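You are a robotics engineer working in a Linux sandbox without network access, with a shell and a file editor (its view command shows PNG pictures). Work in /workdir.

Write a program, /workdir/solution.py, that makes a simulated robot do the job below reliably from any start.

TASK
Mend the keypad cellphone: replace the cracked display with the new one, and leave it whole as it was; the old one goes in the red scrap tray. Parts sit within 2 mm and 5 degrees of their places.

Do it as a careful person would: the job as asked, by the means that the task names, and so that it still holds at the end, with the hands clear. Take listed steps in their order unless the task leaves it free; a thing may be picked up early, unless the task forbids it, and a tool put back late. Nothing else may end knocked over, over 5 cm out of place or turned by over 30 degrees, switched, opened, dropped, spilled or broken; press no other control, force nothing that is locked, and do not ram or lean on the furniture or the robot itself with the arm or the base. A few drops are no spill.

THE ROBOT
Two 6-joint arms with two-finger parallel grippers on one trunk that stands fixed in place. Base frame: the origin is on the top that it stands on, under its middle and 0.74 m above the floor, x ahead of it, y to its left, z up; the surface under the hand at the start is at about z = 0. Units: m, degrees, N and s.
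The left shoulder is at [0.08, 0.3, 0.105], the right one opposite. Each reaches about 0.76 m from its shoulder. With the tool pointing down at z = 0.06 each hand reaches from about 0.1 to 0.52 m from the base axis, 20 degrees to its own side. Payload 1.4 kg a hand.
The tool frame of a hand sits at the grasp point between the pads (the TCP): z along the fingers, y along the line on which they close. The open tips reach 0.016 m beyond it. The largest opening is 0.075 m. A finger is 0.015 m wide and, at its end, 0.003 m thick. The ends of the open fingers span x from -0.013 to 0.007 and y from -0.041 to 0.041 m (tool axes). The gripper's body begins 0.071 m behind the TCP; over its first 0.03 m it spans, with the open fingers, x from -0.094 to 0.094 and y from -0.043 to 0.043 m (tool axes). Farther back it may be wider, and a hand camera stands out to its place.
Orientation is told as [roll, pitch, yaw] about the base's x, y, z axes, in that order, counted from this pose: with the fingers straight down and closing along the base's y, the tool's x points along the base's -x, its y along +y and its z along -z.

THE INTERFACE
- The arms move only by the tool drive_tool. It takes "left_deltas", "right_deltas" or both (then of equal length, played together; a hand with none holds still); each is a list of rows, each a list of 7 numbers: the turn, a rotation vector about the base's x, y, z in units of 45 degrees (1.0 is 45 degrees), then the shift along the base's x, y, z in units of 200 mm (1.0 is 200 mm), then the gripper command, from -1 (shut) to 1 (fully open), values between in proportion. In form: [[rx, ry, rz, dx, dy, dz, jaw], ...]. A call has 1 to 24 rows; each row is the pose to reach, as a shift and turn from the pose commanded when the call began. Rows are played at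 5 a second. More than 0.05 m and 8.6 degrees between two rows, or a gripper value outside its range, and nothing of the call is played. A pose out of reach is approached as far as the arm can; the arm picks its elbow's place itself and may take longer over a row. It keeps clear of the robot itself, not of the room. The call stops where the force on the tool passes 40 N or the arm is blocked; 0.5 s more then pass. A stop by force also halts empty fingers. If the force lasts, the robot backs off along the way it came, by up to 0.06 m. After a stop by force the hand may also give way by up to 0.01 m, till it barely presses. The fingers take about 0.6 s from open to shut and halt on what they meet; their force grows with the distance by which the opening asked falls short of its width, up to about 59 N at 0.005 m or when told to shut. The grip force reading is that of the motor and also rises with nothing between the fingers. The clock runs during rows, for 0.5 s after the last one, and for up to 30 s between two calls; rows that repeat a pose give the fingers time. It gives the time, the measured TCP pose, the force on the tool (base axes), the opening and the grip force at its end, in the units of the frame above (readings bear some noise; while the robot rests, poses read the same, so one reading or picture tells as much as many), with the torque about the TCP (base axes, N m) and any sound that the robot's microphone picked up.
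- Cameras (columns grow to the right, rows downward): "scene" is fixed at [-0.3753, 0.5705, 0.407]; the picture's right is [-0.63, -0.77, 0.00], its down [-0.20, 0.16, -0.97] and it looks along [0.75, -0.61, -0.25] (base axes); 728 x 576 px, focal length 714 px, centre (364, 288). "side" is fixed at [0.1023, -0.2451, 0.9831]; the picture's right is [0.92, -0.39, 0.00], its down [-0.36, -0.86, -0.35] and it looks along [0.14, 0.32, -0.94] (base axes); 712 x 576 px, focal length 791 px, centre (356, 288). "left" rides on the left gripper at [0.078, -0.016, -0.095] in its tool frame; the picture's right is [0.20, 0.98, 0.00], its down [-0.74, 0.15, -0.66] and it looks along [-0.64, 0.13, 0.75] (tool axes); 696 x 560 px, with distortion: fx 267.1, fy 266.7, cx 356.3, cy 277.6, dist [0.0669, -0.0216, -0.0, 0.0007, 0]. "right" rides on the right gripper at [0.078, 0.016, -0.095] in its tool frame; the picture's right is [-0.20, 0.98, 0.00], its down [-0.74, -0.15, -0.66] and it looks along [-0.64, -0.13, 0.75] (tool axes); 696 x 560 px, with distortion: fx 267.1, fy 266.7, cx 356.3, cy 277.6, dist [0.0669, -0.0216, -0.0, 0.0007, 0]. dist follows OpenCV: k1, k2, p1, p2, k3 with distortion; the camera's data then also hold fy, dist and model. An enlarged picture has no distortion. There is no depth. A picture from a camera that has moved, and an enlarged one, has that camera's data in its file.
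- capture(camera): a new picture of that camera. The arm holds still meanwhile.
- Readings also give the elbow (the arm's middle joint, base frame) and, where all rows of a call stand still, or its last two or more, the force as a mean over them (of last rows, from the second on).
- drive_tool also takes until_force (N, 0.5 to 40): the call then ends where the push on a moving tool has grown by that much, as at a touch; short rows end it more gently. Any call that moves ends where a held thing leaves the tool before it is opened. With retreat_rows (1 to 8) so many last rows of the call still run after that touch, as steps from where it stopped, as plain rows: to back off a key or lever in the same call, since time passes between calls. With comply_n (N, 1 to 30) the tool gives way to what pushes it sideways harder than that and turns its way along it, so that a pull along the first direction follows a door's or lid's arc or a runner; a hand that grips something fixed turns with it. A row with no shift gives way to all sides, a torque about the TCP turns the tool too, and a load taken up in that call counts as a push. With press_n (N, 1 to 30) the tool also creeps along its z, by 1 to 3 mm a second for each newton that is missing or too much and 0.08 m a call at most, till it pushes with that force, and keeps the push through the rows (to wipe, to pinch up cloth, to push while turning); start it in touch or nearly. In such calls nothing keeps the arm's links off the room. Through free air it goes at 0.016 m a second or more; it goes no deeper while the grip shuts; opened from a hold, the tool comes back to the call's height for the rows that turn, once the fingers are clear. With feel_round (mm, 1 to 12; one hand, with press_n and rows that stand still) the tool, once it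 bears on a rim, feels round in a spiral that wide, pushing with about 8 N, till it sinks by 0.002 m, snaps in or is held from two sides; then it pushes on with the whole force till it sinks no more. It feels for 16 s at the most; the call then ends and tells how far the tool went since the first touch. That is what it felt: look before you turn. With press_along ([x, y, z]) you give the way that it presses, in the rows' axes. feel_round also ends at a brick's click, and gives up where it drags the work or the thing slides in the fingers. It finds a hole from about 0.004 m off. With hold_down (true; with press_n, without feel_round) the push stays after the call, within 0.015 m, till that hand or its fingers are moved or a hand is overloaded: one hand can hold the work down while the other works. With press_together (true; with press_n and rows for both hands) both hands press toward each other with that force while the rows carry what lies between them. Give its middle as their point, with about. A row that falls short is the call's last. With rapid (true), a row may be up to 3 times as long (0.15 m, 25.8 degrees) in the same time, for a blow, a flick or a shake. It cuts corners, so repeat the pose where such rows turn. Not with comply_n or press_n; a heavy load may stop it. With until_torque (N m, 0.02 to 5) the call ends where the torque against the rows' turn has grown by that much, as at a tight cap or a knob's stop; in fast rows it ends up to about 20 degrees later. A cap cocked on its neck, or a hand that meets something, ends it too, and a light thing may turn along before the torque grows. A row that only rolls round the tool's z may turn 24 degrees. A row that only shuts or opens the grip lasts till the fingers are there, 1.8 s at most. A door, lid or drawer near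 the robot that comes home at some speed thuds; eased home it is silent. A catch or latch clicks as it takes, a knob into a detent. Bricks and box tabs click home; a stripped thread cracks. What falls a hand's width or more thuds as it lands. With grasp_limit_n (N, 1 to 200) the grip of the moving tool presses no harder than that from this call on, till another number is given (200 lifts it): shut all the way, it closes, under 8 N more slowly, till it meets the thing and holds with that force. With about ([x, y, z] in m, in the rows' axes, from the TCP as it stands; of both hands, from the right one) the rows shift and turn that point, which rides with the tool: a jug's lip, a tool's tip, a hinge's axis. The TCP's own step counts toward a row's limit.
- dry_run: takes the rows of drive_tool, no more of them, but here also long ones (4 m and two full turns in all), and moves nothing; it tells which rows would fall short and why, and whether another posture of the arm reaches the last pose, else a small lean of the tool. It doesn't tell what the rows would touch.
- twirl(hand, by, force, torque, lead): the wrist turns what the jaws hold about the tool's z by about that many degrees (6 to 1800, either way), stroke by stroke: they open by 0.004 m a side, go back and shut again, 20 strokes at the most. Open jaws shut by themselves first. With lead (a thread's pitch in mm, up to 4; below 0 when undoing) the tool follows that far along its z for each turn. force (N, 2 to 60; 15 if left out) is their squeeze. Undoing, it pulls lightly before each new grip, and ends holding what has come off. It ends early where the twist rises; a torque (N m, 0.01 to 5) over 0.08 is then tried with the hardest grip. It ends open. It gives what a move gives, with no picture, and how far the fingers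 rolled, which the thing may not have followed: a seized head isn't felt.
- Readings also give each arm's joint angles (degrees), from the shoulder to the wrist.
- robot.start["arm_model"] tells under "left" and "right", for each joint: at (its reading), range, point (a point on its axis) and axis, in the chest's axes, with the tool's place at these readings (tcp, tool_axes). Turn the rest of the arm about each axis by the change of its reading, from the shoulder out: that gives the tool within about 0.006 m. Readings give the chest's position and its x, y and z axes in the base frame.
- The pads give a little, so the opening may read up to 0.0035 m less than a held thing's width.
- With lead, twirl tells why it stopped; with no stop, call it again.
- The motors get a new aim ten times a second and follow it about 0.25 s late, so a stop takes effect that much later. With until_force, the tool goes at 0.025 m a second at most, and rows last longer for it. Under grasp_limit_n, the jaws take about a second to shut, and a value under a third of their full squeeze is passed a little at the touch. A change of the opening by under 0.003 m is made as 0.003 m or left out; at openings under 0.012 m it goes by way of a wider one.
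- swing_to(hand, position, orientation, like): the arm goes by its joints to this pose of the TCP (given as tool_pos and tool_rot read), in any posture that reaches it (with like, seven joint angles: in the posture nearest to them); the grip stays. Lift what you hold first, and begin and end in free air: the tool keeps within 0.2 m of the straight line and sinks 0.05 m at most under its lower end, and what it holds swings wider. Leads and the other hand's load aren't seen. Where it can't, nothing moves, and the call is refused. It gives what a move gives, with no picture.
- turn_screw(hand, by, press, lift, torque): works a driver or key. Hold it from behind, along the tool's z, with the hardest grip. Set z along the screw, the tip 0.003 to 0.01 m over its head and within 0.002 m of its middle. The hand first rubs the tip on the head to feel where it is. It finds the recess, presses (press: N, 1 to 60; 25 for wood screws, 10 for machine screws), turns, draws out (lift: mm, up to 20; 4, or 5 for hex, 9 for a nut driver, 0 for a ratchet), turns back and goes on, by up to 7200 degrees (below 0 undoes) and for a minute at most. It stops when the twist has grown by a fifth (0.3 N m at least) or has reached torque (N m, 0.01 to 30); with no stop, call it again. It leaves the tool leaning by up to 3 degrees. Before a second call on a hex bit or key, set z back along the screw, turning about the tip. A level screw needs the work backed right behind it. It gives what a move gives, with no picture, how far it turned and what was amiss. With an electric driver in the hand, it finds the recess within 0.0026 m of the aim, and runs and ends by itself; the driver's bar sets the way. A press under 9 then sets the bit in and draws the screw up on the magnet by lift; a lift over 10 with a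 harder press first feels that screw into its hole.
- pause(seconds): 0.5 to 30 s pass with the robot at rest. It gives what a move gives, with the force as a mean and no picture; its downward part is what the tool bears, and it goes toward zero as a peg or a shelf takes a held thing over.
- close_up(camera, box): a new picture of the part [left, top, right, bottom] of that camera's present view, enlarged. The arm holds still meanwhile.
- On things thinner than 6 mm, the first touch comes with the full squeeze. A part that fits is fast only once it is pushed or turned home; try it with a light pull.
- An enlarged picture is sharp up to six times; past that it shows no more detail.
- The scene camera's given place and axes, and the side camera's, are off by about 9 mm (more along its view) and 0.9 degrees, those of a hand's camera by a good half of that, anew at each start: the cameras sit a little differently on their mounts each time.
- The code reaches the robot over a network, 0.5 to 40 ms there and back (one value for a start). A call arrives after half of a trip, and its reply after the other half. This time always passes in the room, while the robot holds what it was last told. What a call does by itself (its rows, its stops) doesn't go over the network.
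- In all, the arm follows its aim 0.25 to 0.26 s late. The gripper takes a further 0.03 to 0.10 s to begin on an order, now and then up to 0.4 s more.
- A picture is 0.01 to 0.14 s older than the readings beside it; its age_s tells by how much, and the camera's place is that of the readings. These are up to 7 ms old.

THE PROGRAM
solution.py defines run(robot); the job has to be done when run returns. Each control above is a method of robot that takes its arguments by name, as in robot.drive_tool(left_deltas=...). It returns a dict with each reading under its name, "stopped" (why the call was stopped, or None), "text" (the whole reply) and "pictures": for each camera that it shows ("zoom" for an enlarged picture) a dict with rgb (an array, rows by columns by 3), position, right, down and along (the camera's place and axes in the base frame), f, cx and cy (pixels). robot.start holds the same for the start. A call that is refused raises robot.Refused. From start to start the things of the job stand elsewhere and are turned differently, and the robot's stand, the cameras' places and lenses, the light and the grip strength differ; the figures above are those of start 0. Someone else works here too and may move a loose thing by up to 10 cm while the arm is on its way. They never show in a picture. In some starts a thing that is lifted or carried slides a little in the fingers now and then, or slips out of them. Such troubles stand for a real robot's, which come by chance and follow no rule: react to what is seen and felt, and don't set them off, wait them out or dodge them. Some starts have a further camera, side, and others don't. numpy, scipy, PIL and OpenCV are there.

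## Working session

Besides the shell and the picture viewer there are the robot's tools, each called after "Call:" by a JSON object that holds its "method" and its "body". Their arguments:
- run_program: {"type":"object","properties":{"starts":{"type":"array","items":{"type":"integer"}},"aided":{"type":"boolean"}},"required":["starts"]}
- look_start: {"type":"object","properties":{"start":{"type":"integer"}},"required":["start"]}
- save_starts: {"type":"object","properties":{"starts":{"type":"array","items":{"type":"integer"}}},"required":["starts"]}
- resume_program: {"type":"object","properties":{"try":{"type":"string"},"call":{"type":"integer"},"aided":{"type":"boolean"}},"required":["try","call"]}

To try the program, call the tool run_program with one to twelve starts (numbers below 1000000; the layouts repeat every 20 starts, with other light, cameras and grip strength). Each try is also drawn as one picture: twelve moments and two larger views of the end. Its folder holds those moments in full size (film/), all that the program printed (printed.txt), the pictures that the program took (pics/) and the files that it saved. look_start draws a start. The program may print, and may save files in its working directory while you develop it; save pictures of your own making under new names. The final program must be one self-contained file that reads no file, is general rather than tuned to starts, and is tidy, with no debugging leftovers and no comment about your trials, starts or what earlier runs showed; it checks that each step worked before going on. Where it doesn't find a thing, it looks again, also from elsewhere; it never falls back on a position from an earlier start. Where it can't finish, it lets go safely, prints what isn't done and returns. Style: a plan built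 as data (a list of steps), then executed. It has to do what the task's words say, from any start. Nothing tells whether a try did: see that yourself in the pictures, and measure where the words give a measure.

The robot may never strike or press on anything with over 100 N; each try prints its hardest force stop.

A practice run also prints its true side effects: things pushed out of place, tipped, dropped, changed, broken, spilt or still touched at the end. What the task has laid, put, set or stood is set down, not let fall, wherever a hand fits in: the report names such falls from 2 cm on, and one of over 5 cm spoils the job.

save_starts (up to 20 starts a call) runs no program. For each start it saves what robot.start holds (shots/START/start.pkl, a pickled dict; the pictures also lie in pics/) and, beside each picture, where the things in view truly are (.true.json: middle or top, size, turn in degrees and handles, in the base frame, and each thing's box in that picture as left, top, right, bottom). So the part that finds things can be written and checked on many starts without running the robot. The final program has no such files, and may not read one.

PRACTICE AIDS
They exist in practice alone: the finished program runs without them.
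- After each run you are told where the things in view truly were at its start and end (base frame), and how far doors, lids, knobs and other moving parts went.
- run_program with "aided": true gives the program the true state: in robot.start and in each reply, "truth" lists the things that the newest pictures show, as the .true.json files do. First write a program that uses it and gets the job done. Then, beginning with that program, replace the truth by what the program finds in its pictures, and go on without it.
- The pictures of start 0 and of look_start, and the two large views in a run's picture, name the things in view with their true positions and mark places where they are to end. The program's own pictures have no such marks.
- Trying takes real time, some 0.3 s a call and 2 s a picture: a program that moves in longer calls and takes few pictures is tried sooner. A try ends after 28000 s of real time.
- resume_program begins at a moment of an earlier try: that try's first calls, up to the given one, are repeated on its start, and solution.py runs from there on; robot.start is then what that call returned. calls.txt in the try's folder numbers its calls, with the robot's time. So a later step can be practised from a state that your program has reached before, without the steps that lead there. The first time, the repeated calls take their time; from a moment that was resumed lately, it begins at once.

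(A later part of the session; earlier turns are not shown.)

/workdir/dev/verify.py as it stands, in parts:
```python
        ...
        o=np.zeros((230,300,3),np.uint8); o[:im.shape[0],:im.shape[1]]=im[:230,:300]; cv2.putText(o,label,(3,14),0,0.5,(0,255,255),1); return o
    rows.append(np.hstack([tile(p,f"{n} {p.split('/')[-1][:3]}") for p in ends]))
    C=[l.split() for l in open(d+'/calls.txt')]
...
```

View /workdir/v/inc036.png

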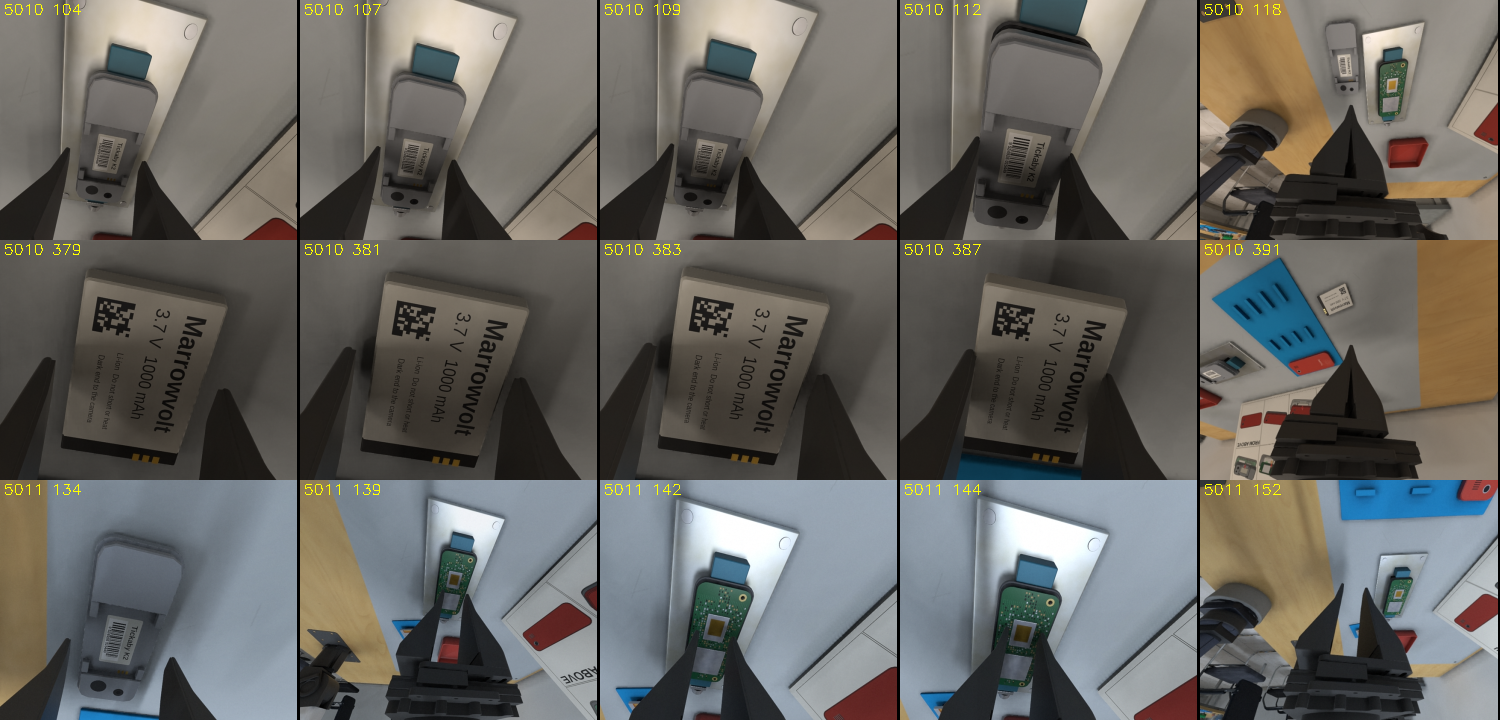

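Call:
{"method": "run_program", "body": {"starts": [81240,81242,81244,81245,81247,81248,81250,81251,81253,81256,81258,81259]}}

```text
start 81240: the program ran to its end; ended at 561 s after 361 calls; force stops 0; side effects: none; picture: runs/037_start81240/film.png
truly, at the start (base frame, m): new display middle [0.192, 0.005, 0.014], turned -107.0 degrees; grey chassis middle [0.305, 0.11, 0.031], turned -90.0 degrees; red back cover middle [0.305, 0.11, 0.035], turned -90.0 degrees; scrap top [0.365, -0.12, 0.004], turned -90.0 degrees; ribbed parts rest middle [0.3, 0.335, 0.006], turned -90.0 degrees; leaflet middle [0.567, 0.212, 0.133], turned -77.0 degrees; red scrap tray middle [0.365, -0.12, 0.013], turned -90.0 degrees; spare part rest middle [0.192, 0.005, 0.006], turned -107.0 degrees
truly, at the end (base frame, m): new display middle [0.305, 0.092, 0.025], turned -90.0 degrees; grey chassis middle [0.305, 0.11, 0.031], turned -90.0 degrees; red back cover middle [0.305, 0.11, 0.035], turned -90.0 degrees; cracked display middle [0.366, -0.117, 0.006], turned 90.0 degrees; scrap top [0.365, -0.12, 0.004], turned -90.0 degrees; ribbed parts rest middle [0.3, 0.335, 0.006], turned -90.0 degrees; red scrap tray middle [0.365, -0.12, 0.013], turned -90.0 degrees; leaflet middle [0.567, 0.212, 0.133], turned -77.0 degrees; spare part rest middle [0.192, 0.005, 0.006], turned -107.0 degrees
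The new display is in, the phone is whole again, and the cracked display lies in the scrap tray.

start 81242: the program ran to its end; ended at 573 s after 361 calls; force stops 0; side effects: none; picture: runs/037_start81242/film.png
truly, at the start (base frame, m): new display middle [0.167, -0.149, 0.014], turned -127.0 degrees; grey chassis middle [0.355, 0.01, 0.031], turned -90.0 degrees; red back cover middle [0.355, 0.01, 0.035], turned -90.0 degrees; scrap top [0.415, -0.22, 0.004], turned -90.0 degrees; red scrap tray middle [0.415, -0.22, 0.013], turned -90.0 degrees; ribbed parts rest middle [0.35, 0.235, 0.006], turned -90.0 degrees; leaflet middle [0.579, 0.1, 0.133], turned -91.0 degrees; spare part rest middle [0.167, -0.149, 0.006], turned -127.0 degrees
truly, at the end (base frame, m): new display middle [0.355, -0.008, 0.025], turned -90.0 degrees; grey chassis middle [0.355, 0.01, 0.031], turned -89.0 degrees; red back cover middle [0.355, 0.01, 0.035], turned -90.0 degrees; cracked display middle [0.417, -0.221, 0.006], turned 90.0 degrees; scrap top [0.415, -0.22, 0.004], turned -90.0 degrees; ribbed parts rest middle [0.35, 0.235, 0.006], turned -90.0 degrees; red scrap tray middle [0.415, -0.22, 0.013], turned -90.0 degrees; spare part rest middle [0.167, -0.149, 0.006], turned -127.0 degrees; leaflet middle [0.579, 0.1, 0.133], turned -91.0 degrees
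The new display is in, the phone is whole again, and the cracked display lies in the scrap tray.

start 81244: the program ran to its end; ended at 499 s after 331 calls; force stops 0; side effects: none; picture: runs/037_start81244/film.png
truly, at the start (base frame, m): new display middle [0.124, 0.001, 0.014], turned -91.0 degrees; grey chassis middle [0.255, 0.11, 0.031], turned -90.0 degrees; red back cover middle [0.255, 0.11, 0.035], turned -90.0 degrees; scrap top [0.315, -0.12, 0.004], turned -90.0 degrees; leaflet middle [0.543, 0.197, 0.133], turned -92.0 degrees; ribbed parts rest middle [0.25, 0.335, 0.006], turned -90.0 degrees; red scrap tray middle [0.315, -0.12, 0.013], turned -90.0 degrees; spare part rest middle [0.124, 0.001, 0.006], turned -91.0 degrees
truly, at the end (base frame, m): new display middle [0.255, 0.092, 0.025], turned -90.0 degrees; grey chassis middle [0.255, 0.11, 0.031], turned -90.0 degrees; red back cover middle [0.255, 0.11, 0.035], turned -90.0 degrees; cracked display middle [0.303, -0.094, 0.006], turned -89.0 degrees; scrap top [0.315, -0.12, 0.004], turned -90.0 degrees; ribbed parts rest middle [0.25, 0.335, 0.006], turned -90.0 degrees; leaflet middle [0.543, 0.197, 0.133], turned -92.0 degrees; red scrap tray middle [0.315, -0.12, 0.013], turned -90.0 degrees; spare part rest middle [0.124, 0.001, 0.006], turned -91.0 degrees
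The new display is in, the phone is whole again, and the cracked display lies in the scrap tray.

start 81245: the program ran to its end; ended at 593 s after 384 calls; force stops 0; side effects: none; picture: runs/037_start81245/film.png
truly, at the start (base frame, m): new display middle [0.183, -0.111, 0.014], turned -90.0 degrees; grey chassis middle [0.355, 0.01, 0.031], turned -90.0 degrees; red back cover middle [0.355, 0.01, 0.035], turned -90.0 degrees; scrap top [0.415, -0.22, 0.004], turned -90.0 degrees; ribbed parts rest middle [0.35, 0.235, 0.006], turned -90.0 degrees; red scrap tray middle [0.415, -0.22, 0.013], turned -90.0 degrees; spare part rest middle [0.183, -0.111, 0.006], turned -90.0 degrees; leaflet middle [0.594, 0.021, 0.133], turned -95.0 degrees
truly, at the end (base frame, m): new display middle [0.355, -0.008, 0.025], turned -90.0 degrees; grey chassis middle [0.355, 0.01, 0.031], turned -90.0 degrees; red back cover middle [0.355, 0.01, 0.035], turned -90.0 degrees; cracked display middle [0.418, -0.222, 0.006], turned 89.0 degrees; scrap top [0.415, -0.22, 0.004], turned -90.0 degrees; ribbed parts rest middle [0.35, 0.235, 0.006], turned -90.0 degrees; red scrap tray middle [0.415, -0.22, 0.013], turned -90.0 degrees; spare part rest middle [0.183, -0.111, 0.006], turned -90.0 degrees; leaflet middle [0.594, 0.021, 0.133], turned -95.0 degrees
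The new display is in, the phone is whole again, and the cracked display lies in the scrap tray.

start 81247: the program ran to its end; ended at 644 s after 409 calls; force stops 0; side effects: none; picture: runs/037_start81247/film.png
truly, at the start (base frame, m): new display middle [0.203, -0.103, 0.014], turned -60.0 degrees; grey chassis middle [0.355, 0.06, 0.031], turned -90.0 degrees; red back cover middle [0.355, 0.06, 0.035], turned -90.0 degrees; scrap top [0.415, -0.17, 0.004], turned -90.0 degrees; ribbed parts rest middle [0.35, 0.285, 0.006], turned -90.0 degrees; red scrap tray middle [0.415, -0.17, 0.013], turned -90.0 degrees; spare part rest middle [0.203, -0.103, 0.006], turned -60.0 degrees; leaflet middle [0.648, 0.113, 0.133], turned -92.0 degrees
truly, at the end (base frame, m): new display middle [0.355, 0.042, 0.025], turned -90.0 degrees; grey chassis middle [0.355, 0.06, 0.031], turned -90.0 degrees; red back cover middle [0.355, 0.06, 0.035], turned -90.0 degrees; cracked display middle [0.418, -0.173, 0.006], turned 90.0 degrees; scrap top [0.415, -0.17, 0.004], turned -90.0 degrees; ribbed parts rest middle [0.35, 0.285, 0.006], turned -90.0 degrees; red scrap tray middle [0.415, -0.17, 0.013], turned -90.0 degrees; spare part rest middle [0.203, -0.103, 0.006], turned -60.0 degrees; leaflet middle [0.648, 0.113, 0.133], turned -92.0 degrees
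The new display is in, the phone is whole again, and the cracked display lies in the scrap tray.

start 81248: the program ran to its end; ended at 546 s after 358 calls; force stops 0; side effects: none; picture: runs/037_start81248/film.png
truly, at the start (base frame, m): new display middle [0.204, -0.001, 0.014], turned -81.0 degrees; grey chassis middle [0.305, 0.11, 0.031], turned -90.0 degrees; red back cover middle [0.305, 0.11, 0.035], turned -90.0 degrees; scrap top [0.365, -0.12, 0.004], turned -90.0 degrees; ribbed parts rest middle [0.3, 0.335, 0.006], turned -90.0 degrees; red scrap tray middle [0.365, -0.12, 0.013], turned -90.0 degrees; leaflet middle [0.584, 0.02, 0.133], turned -77.0 degrees; spare part rest middle [0.204, -0.001, 0.006], turned -81.0 degrees
truly, at the end (base frame, m): new display middle [0.305, 0.092, 0.025], turned -90.0 degrees; grey chassis middle [0.305, 0.11, 0.031], turned -90.0 degrees; red back cover middle [0.305, 0.11, 0.035], turned -90.0 degrees; cracked display middle [0.366, -0.12, 0.006], turned -90.0 degrees; scrap top [0.365, -0.12, 0.004], turned -90.0 degrees; ribbed parts rest middle [0.3, 0.335, 0.006], turned -90.0 degrees; red scrap tray middle [0.365, -0.12, 0.013], turned -90.0 degrees; spare part rest middle [0.204, -0.001, 0.006], turned -81.0 degrees; leaflet middle [0.584, 0.02, 0.133], turned -77.0 degrees
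The new display is in, the phone is whole again, and the cracked display lies in the scrap tray.

start 81250: the program ran to its end; ended at 695 s after 436 calls; force stops 0; side effects: none; picture: runs/037_start81250/film.png
truly, at the start (base frame, m): new display middle [0.184, -0.141, 0.014], turned -119.0 degrees; grey chassis middle [0.305, 0.06, 0.031], turned -90.0 degrees; red back cover middle [0.305, 0.06, 0.035], turned -90.0 degrees; scrap top [0.365, -0.17, 0.004], turned -90.0 degrees; ribbed parts rest middle [0.3, 0.285, 0.006], turned -90.0 degrees; red scrap tray middle [0.365, -0.17, 0.013], turned -90.0 degrees; leaflet middle [0.558, 0.136, 0.133], turned -91.0 degrees; spare part rest middle [0.184, -0.141, 0.006], turned -119.0 degrees
truly, at the end (base frame, m): new display middle [0.305, 0.042, 0.025], turned -90.0 degrees; grey chassis middle [0.305, 0.06, 0.031], turned -90.0 degrees; red back cover middle [0.305, 0.06, 0.035], turned -90.0 degrees; cracked display middle [0.366, -0.172, 0.006], turned 90.0 degrees; scrap top [0.365, -0.17, 0.004], turned -90.0 degrees; ribbed parts rest middle [0.3, 0.285, 0.006], turned -90.0 degrees; red scrap tray middle [0.365, -0.17, 0.013], turned -90.0 degrees; spare part rest middle [0.184, -0.14, 0.006], turned -118.0 degrees; leaflet middle [0.558, 0.136, 0.133], turned -91.0 degrees
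The new display is in, the phone is whole again, and the cracked display lies in the scrap tray.

start 81251: the program ran to its end; ended at 599 s after 387 calls; force stops 0; side effects: none; picture: runs/037_start81251/film.png
truly, at the start (base frame, m): new display middle [0.285, -0.15, 0.014], turned -76.0 degrees; grey chassis middle [0.355, 0.01, 0.031], turned -90.0 degrees; red back cover middle [0.355, 0.01, 0.035], turned -90.0 degrees; scrap top [0.415, -0.22, 0.004], turned -90.0 degrees; red scrap tray middle [0.415, -0.22, 0.013], turned -90.0 degrees; ribbed parts rest middle [0.35, 0.235, 0.006], turned -90.0 degrees; spare part rest middle [0.285, -0.15, 0.006], turned -76.0 degrees; leaflet middle [0.606, 0.131, 0.133], turned -98.0 degrees
truly, at the end (base frame, m): new display middle [0.355, -0.008, 0.025], turned -90.0 degrees; long green board middle [0.355, 0.01, 0.029], turned -90.0 degrees; white battery middle [0.355, 0.007, 0.034], turned -90.0 degrees; grey chassis middle [0.355, 0.01, 0.031], turned -90.0 degrees; red back cover middle [0.355, 0.01, 0.035], turned -90.0 degrees; cracked display middle [0.418, -0.221, 0.006], turned 90.0 degrees; scrap top [0.415, -0.22, 0.004], turned -90.0 degrees; ribbed parts rest middle [0.35, 0.235, 0.006], turned -90.0 degrees; red scrap tray middle [0.415, -0.22, 0.013], turned -90.0 degrees; spare part rest middle [0.285, -0.15, 0.006], turned -76.0 degrees; leaflet middle [0.606, 0.131, 0.133], turned -98.0 degrees
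The new display is in, the phone is whole again, and the cracked display lies in the scrap tray.

start 81253: the program ran to its end; ended at 557 s after 363 calls; force stops 0; side effects: none; picture: runs/037_start81253/film.png
truly, at the start (base frame, m): new display middle [0.136, 0.044, 0.014], turned -101.0 degrees; grey chassis middle [0.255, 0.11, 0.031], turned -90.0 degrees; red back cover middle [0.255, 0.11, 0.035], turned -90.0 degrees; scrap top [0.315, -0.12, 0.004], turned -90.0 degrees; leaflet middle [0.545, 0.2, 0.133], turned -92.0 degrees; ribbed parts rest middle [0.25, 0.335, 0.006], turned -90.0 degrees; red scrap tray middle [0.315, -0.12, 0.013], turned -90.0 degrees; spare part rest middle [0.136, 0.044, 0.006], turned -101.0 degrees
truly, at the end (base frame, m): new display middle [0.255, 0.092, 0.025], turned -90.0 degrees; grey chassis middle [0.255, 0.11, 0.031], turned -90.0 degrees; red back cover middle [0.255, 0.11, 0.035], turned -90.0 degrees; cracked display middle [0.315, -0.118, 0.006], turned -90.0 degrees; scrap top [0.315, -0.12, 0.004], turned -90.0 degrees; ribbed parts rest middle [0.25, 0.335, 0.006], turned -90.0 degrees; leaflet middle [0.545, 0.2, 0.133], turned -92.0 degrees; red scrap tray middle [0.315, -0.12, 0.013], turned -90.0 degrees; spare part rest middle [0.136, 0.044, 0.006], turned -101.0 degrees
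The new display is in, the phone is whole again, and the cracked display lies in the scrap tray.

start 81256: the program ran to its end; ended at 598 s after 385 calls; force stops 0; side effects: none; picture: runs/037_start81256/film.png
truly, at the start (base frame, m): new display middle [0.121, -0.026, 0.014], turned -69.0 degrees; grey chassis middle [0.305, 0.06, 0.031], turned -90.0 degrees; red back cover middle [0.305, 0.06, 0.035], turned -90.0 degrees; scrap top [0.365, -0.17, 0.004], turned -90.0 degrees; ribbed parts rest middle [0.3, 0.285, 0.006], turned -90.0 degrees; red scrap tray middle [0.365, -0.17, 0.013], turned -90.0 degrees; leaflet middle [0.606, 0.095, 0.133], turned -86.0 degrees; spare part rest middle [0.121, -0.026, 0.006], turned -69.0 degrees
truly, at the end (base frame, m): new display middle [0.305, 0.042, 0.025], turned -90.0 degrees; grey chassis middle [0.305, 0.06, 0.031], turned -90.0 degrees; red back cover middle [0.305, 0.06, 0.035], turned -90.0 degrees; cracked display middle [0.367, -0.17, 0.006], turned 90.0 degrees; scrap top [0.365, -0.17, 0.004], turned -90.0 degrees; ribbed parts rest middle [0.3, 0.285, 0.006], turned -90.0 degrees; red scrap tray middle [0.365, -0.17, 0.013], turned -90.0 degrees; leaflet middle [0.606, 0.095, 0.133], turned -86.0 degrees; spare part rest middle [0.121, -0.026, 0.006], turned -69.0 degrees
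The new display is in, the phone is whole again, and the cracked display lies in the scrap tray.

start 81258: the program ran to its end; ended at 574 s after 371 calls; force stops 0; side effects: none; picture: runs/037_start81258/film.png
truly, at the start (base frame, m): new display middle [0.215, -0.077, 0.014], turned -62.0 degrees; grey chassis middle [0.355, 0.01, 0.031], turned -90.0 degrees; red back cover middle [0.355, 0.01, 0.035], turned -90.0 degrees; scrap top [0.415, -0.22, 0.004], turned -90.0 degrees; red scrap tray middle [0.415, -0.22, 0.013], turned -90.0 degrees; ribbed parts rest middle [0.35, 0.235, 0.006], turned -90.0 degrees; spare part rest middle [0.215, -0.077, 0.006], turned -62.0 degrees; leaflet middle [0.63, -0.063, 0.133], turned -81.0 degrees
truly, at the end (base frame, m): new display middle [0.355, -0.008, 0.025], turned -90.0 degrees; grey chassis middle [0.355, 0.01, 0.031], turned -90.0 degrees; red back cover middle [0.355, 0.01, 0.035], turned -90.0 degrees; cracked display middle [0.416, -0.22, 0.006], turned 90.0 degrees; scrap top [0.415, -0.22, 0.004], turned -90.0 degrees; ribbed parts rest middle [0.35, 0.235, 0.006], turned -90.0 degrees; red scrap tray middle [0.415, -0.22, 0.013], turned -90.0 degrees; spare part rest middle [0.215, -0.077, 0.006], turned -62.0 degrees; leaflet middle [0.63, -0.063, 0.133], turned -81.0 degrees
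The new display is in, the phone is whole again, and the cracked display lies in the scrap tray.

start 81259: the program ran to its end; ended at 549 s after 364 calls; force stops 0; side effects: none; picture: runs/037_start81259/film.png
truly, at the start (base frame, m): new display middle [0.236, 0.005, 0.014], turned -111.0 degrees; grey chassis middle [0.355, 0.11, 0.031], turned -90.0 degrees; red back cover middle [0.355, 0.11, 0.035], turned -90.0 degrees; scrap top [0.415, -0.12, 0.004], turned -90.0 degrees; ribbed parts rest middle [0.35, 0.335, 0.006], turned -90.0 degrees; red scrap tray middle [0.415, -0.12, 0.013], turned -90.0 degrees; leaflet middle [0.627, 0.161, 0.133], turned -89.0 degrees; spare part rest middle [0.236, 0.005, 0.006], turned -111.0 degrees
truly, at the end (base frame, m): new display middle [0.355, 0.092, 0.025], turned -90.0 degrees; grey chassis middle [0.355, 0.11, 0.031], turned -90.0 degrees; red back cover middle [0.355, 0.11, 0.035], turned -90.0 degrees; cracked display middle [0.416, -0.116, 0.006], turned -89.0 degrees; scrap top [0.415, -0.12, 0.004], turned -90.0 degrees; ribbed parts rest middle [0.35, 0.335, 0.006], turned -90.0 degrees; red scrap tray middle [0.415, -0.12, 0.013], turned -90.0 degrees; leaflet middle [0.627, 0.161, 0.133], turned -89.0 degrees; spare part rest middle [0.236, 0.005, 0.006], turned -111.0 degrees
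The new display is in, the phone is whole again, and the cracked display lies in the scrap tray.
```

```bash
cd /workdir && export OMP_NUM_THREADS=1 OPENBLAS_NUM_THREADS=1 && rm -f v/seat*.png v/lost.png && python3 dev/verify.py 037; ls v/seat*.png v/lost.png; python3 -c "
import cv2,numpy as np
a=[cv2.imread(f'v/seat{k}.png') for k in range(3)]
im=np.vstack(a); h=im.shape[0]//2
cv2.imwrite('v/seatA.png',im[:h]); cv2.imwrite('v/seatB.png',im[h:])"; cmp solution.py runs/037_start81259/solution.py && echo same
```

```text
81240 late captures [] []
81242 late captures [] []
81244 late captures [('146', '225.4')] ['175_left.png']
81245 late captures [] []
81247 late captures [('216', '348.9')] ['252_left.png']
81248 late captures [] []
81250 late captures [('229', '365.5')] ['265_left.png']
81251 late captures [('288', '446.1')] ['329_left.png']
81253 late captures [] []
81256 late captures [] []
81258 late captures [] []
81259 late captures [] []
v/lost.png
v/seat0.png
v/seat1.png
v/seat2.png
same
```

View /workdir/v/seatA.png

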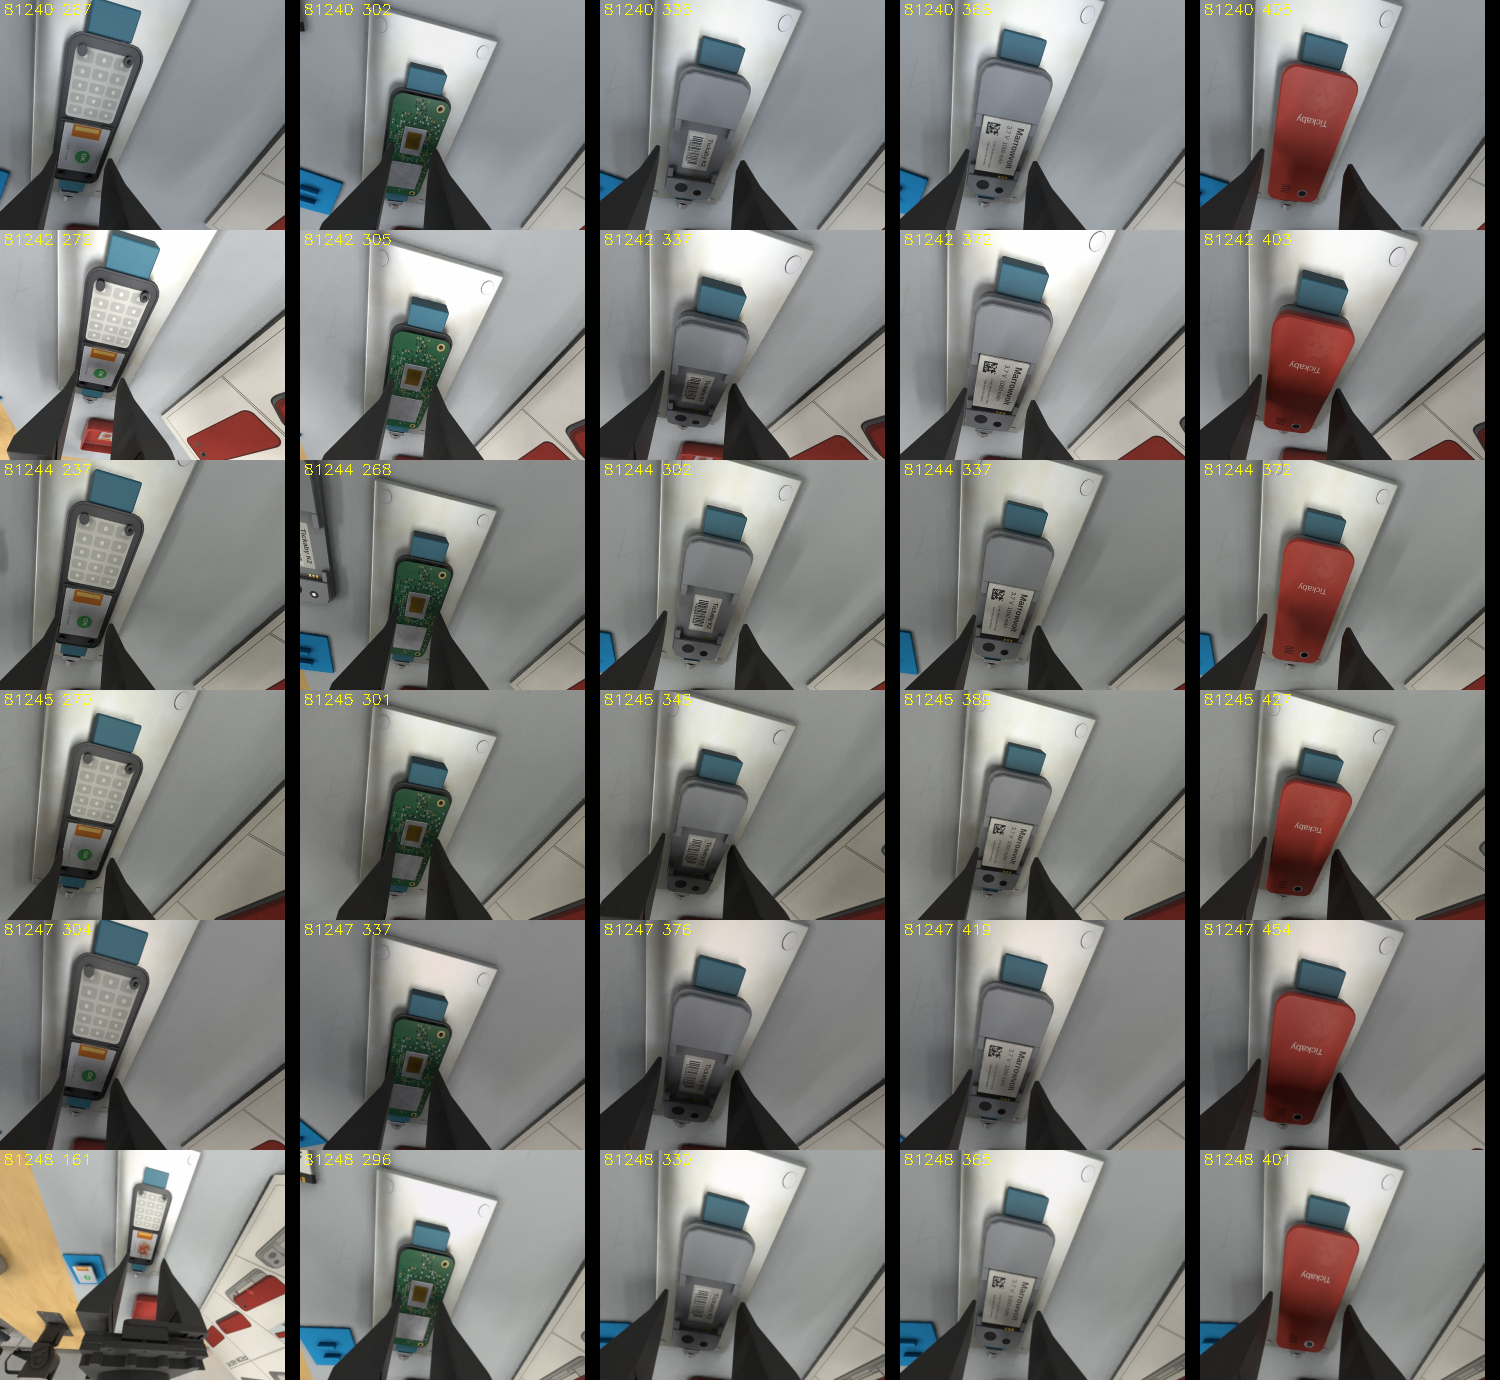

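View /workdir/v/seatB.png

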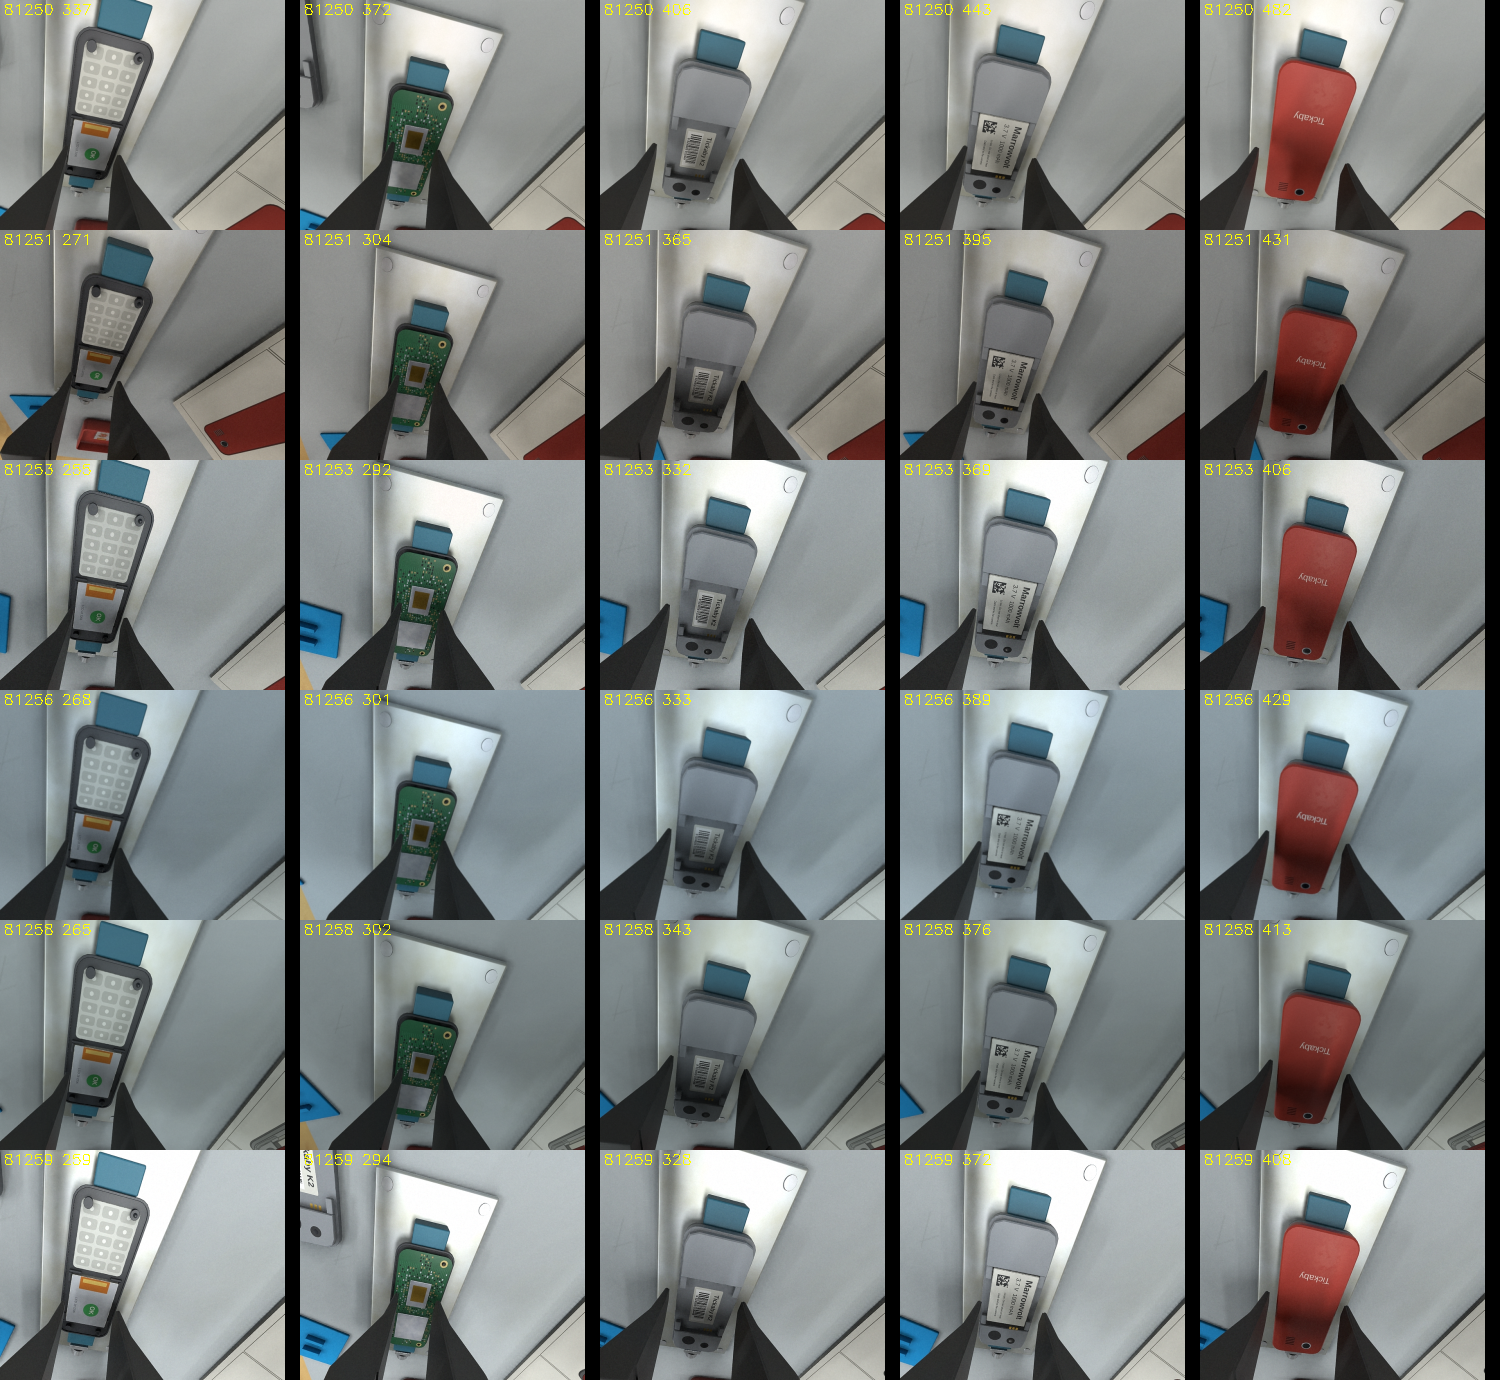

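```bash
cd /workdir && python3 - <<'E'
import glob,json,cv2,numpy as np
def tile(p,label):
    im=cv2.imread(p); s=min(300/im.shape[1],240/im.shape[0]); im=cv2.resize(im,None,fx=s,fy=s,interpolation=cv2.INTER_AREA)
    o=np.zeros((240,300,3),np.uint8); o[:im.shape[0],:im.shape[1]]=im[:240,:300]; cv2.putText(o,label,(3,14),0,0.5,(0,255,255),1); return o
rows=[]
num=lambda s:int(s.split('/')[-1].split('_')[0])
for n,k in ((81244,175),(81247,252),(81250,265),(81251,329)):
    P=sorted(glob.glob(f'runs/037_start{n}/pics/*.png'),key=num)
    Z=[p for p in P if 'zoom' in p and num(p)<k][-3:]+[f'runs/037_start{n}/pics/{k}_left.png']+[p for p in P if 'zoom' in p and num(p)>k][:1]
    rows.append(np.hstack([tile(p,f"{n} {p.split('/')[-1][:3]}") for p in Z]))
cv2.imwrite('v/inc037.png',np.vstack(rows))
E
sed -n '138,150p' runs/037_start81244/calls.txt | tr '\n' ';'
```

```text
138 211.8 s close_up;139 213.4 s drive_tool;140 215.3 s drive_tool;141 215.4 s close_up;142 217.4 s drive_tool;143 221.5 s drive_tool;144 223.0 s drive_tool;145 225.3 s drive_tool;146 225.4 s capture;147 227.1 s close_up;148 229.5 s drive_tool;149 229.5 s close_up;150 231.5 s drive_tool;
```

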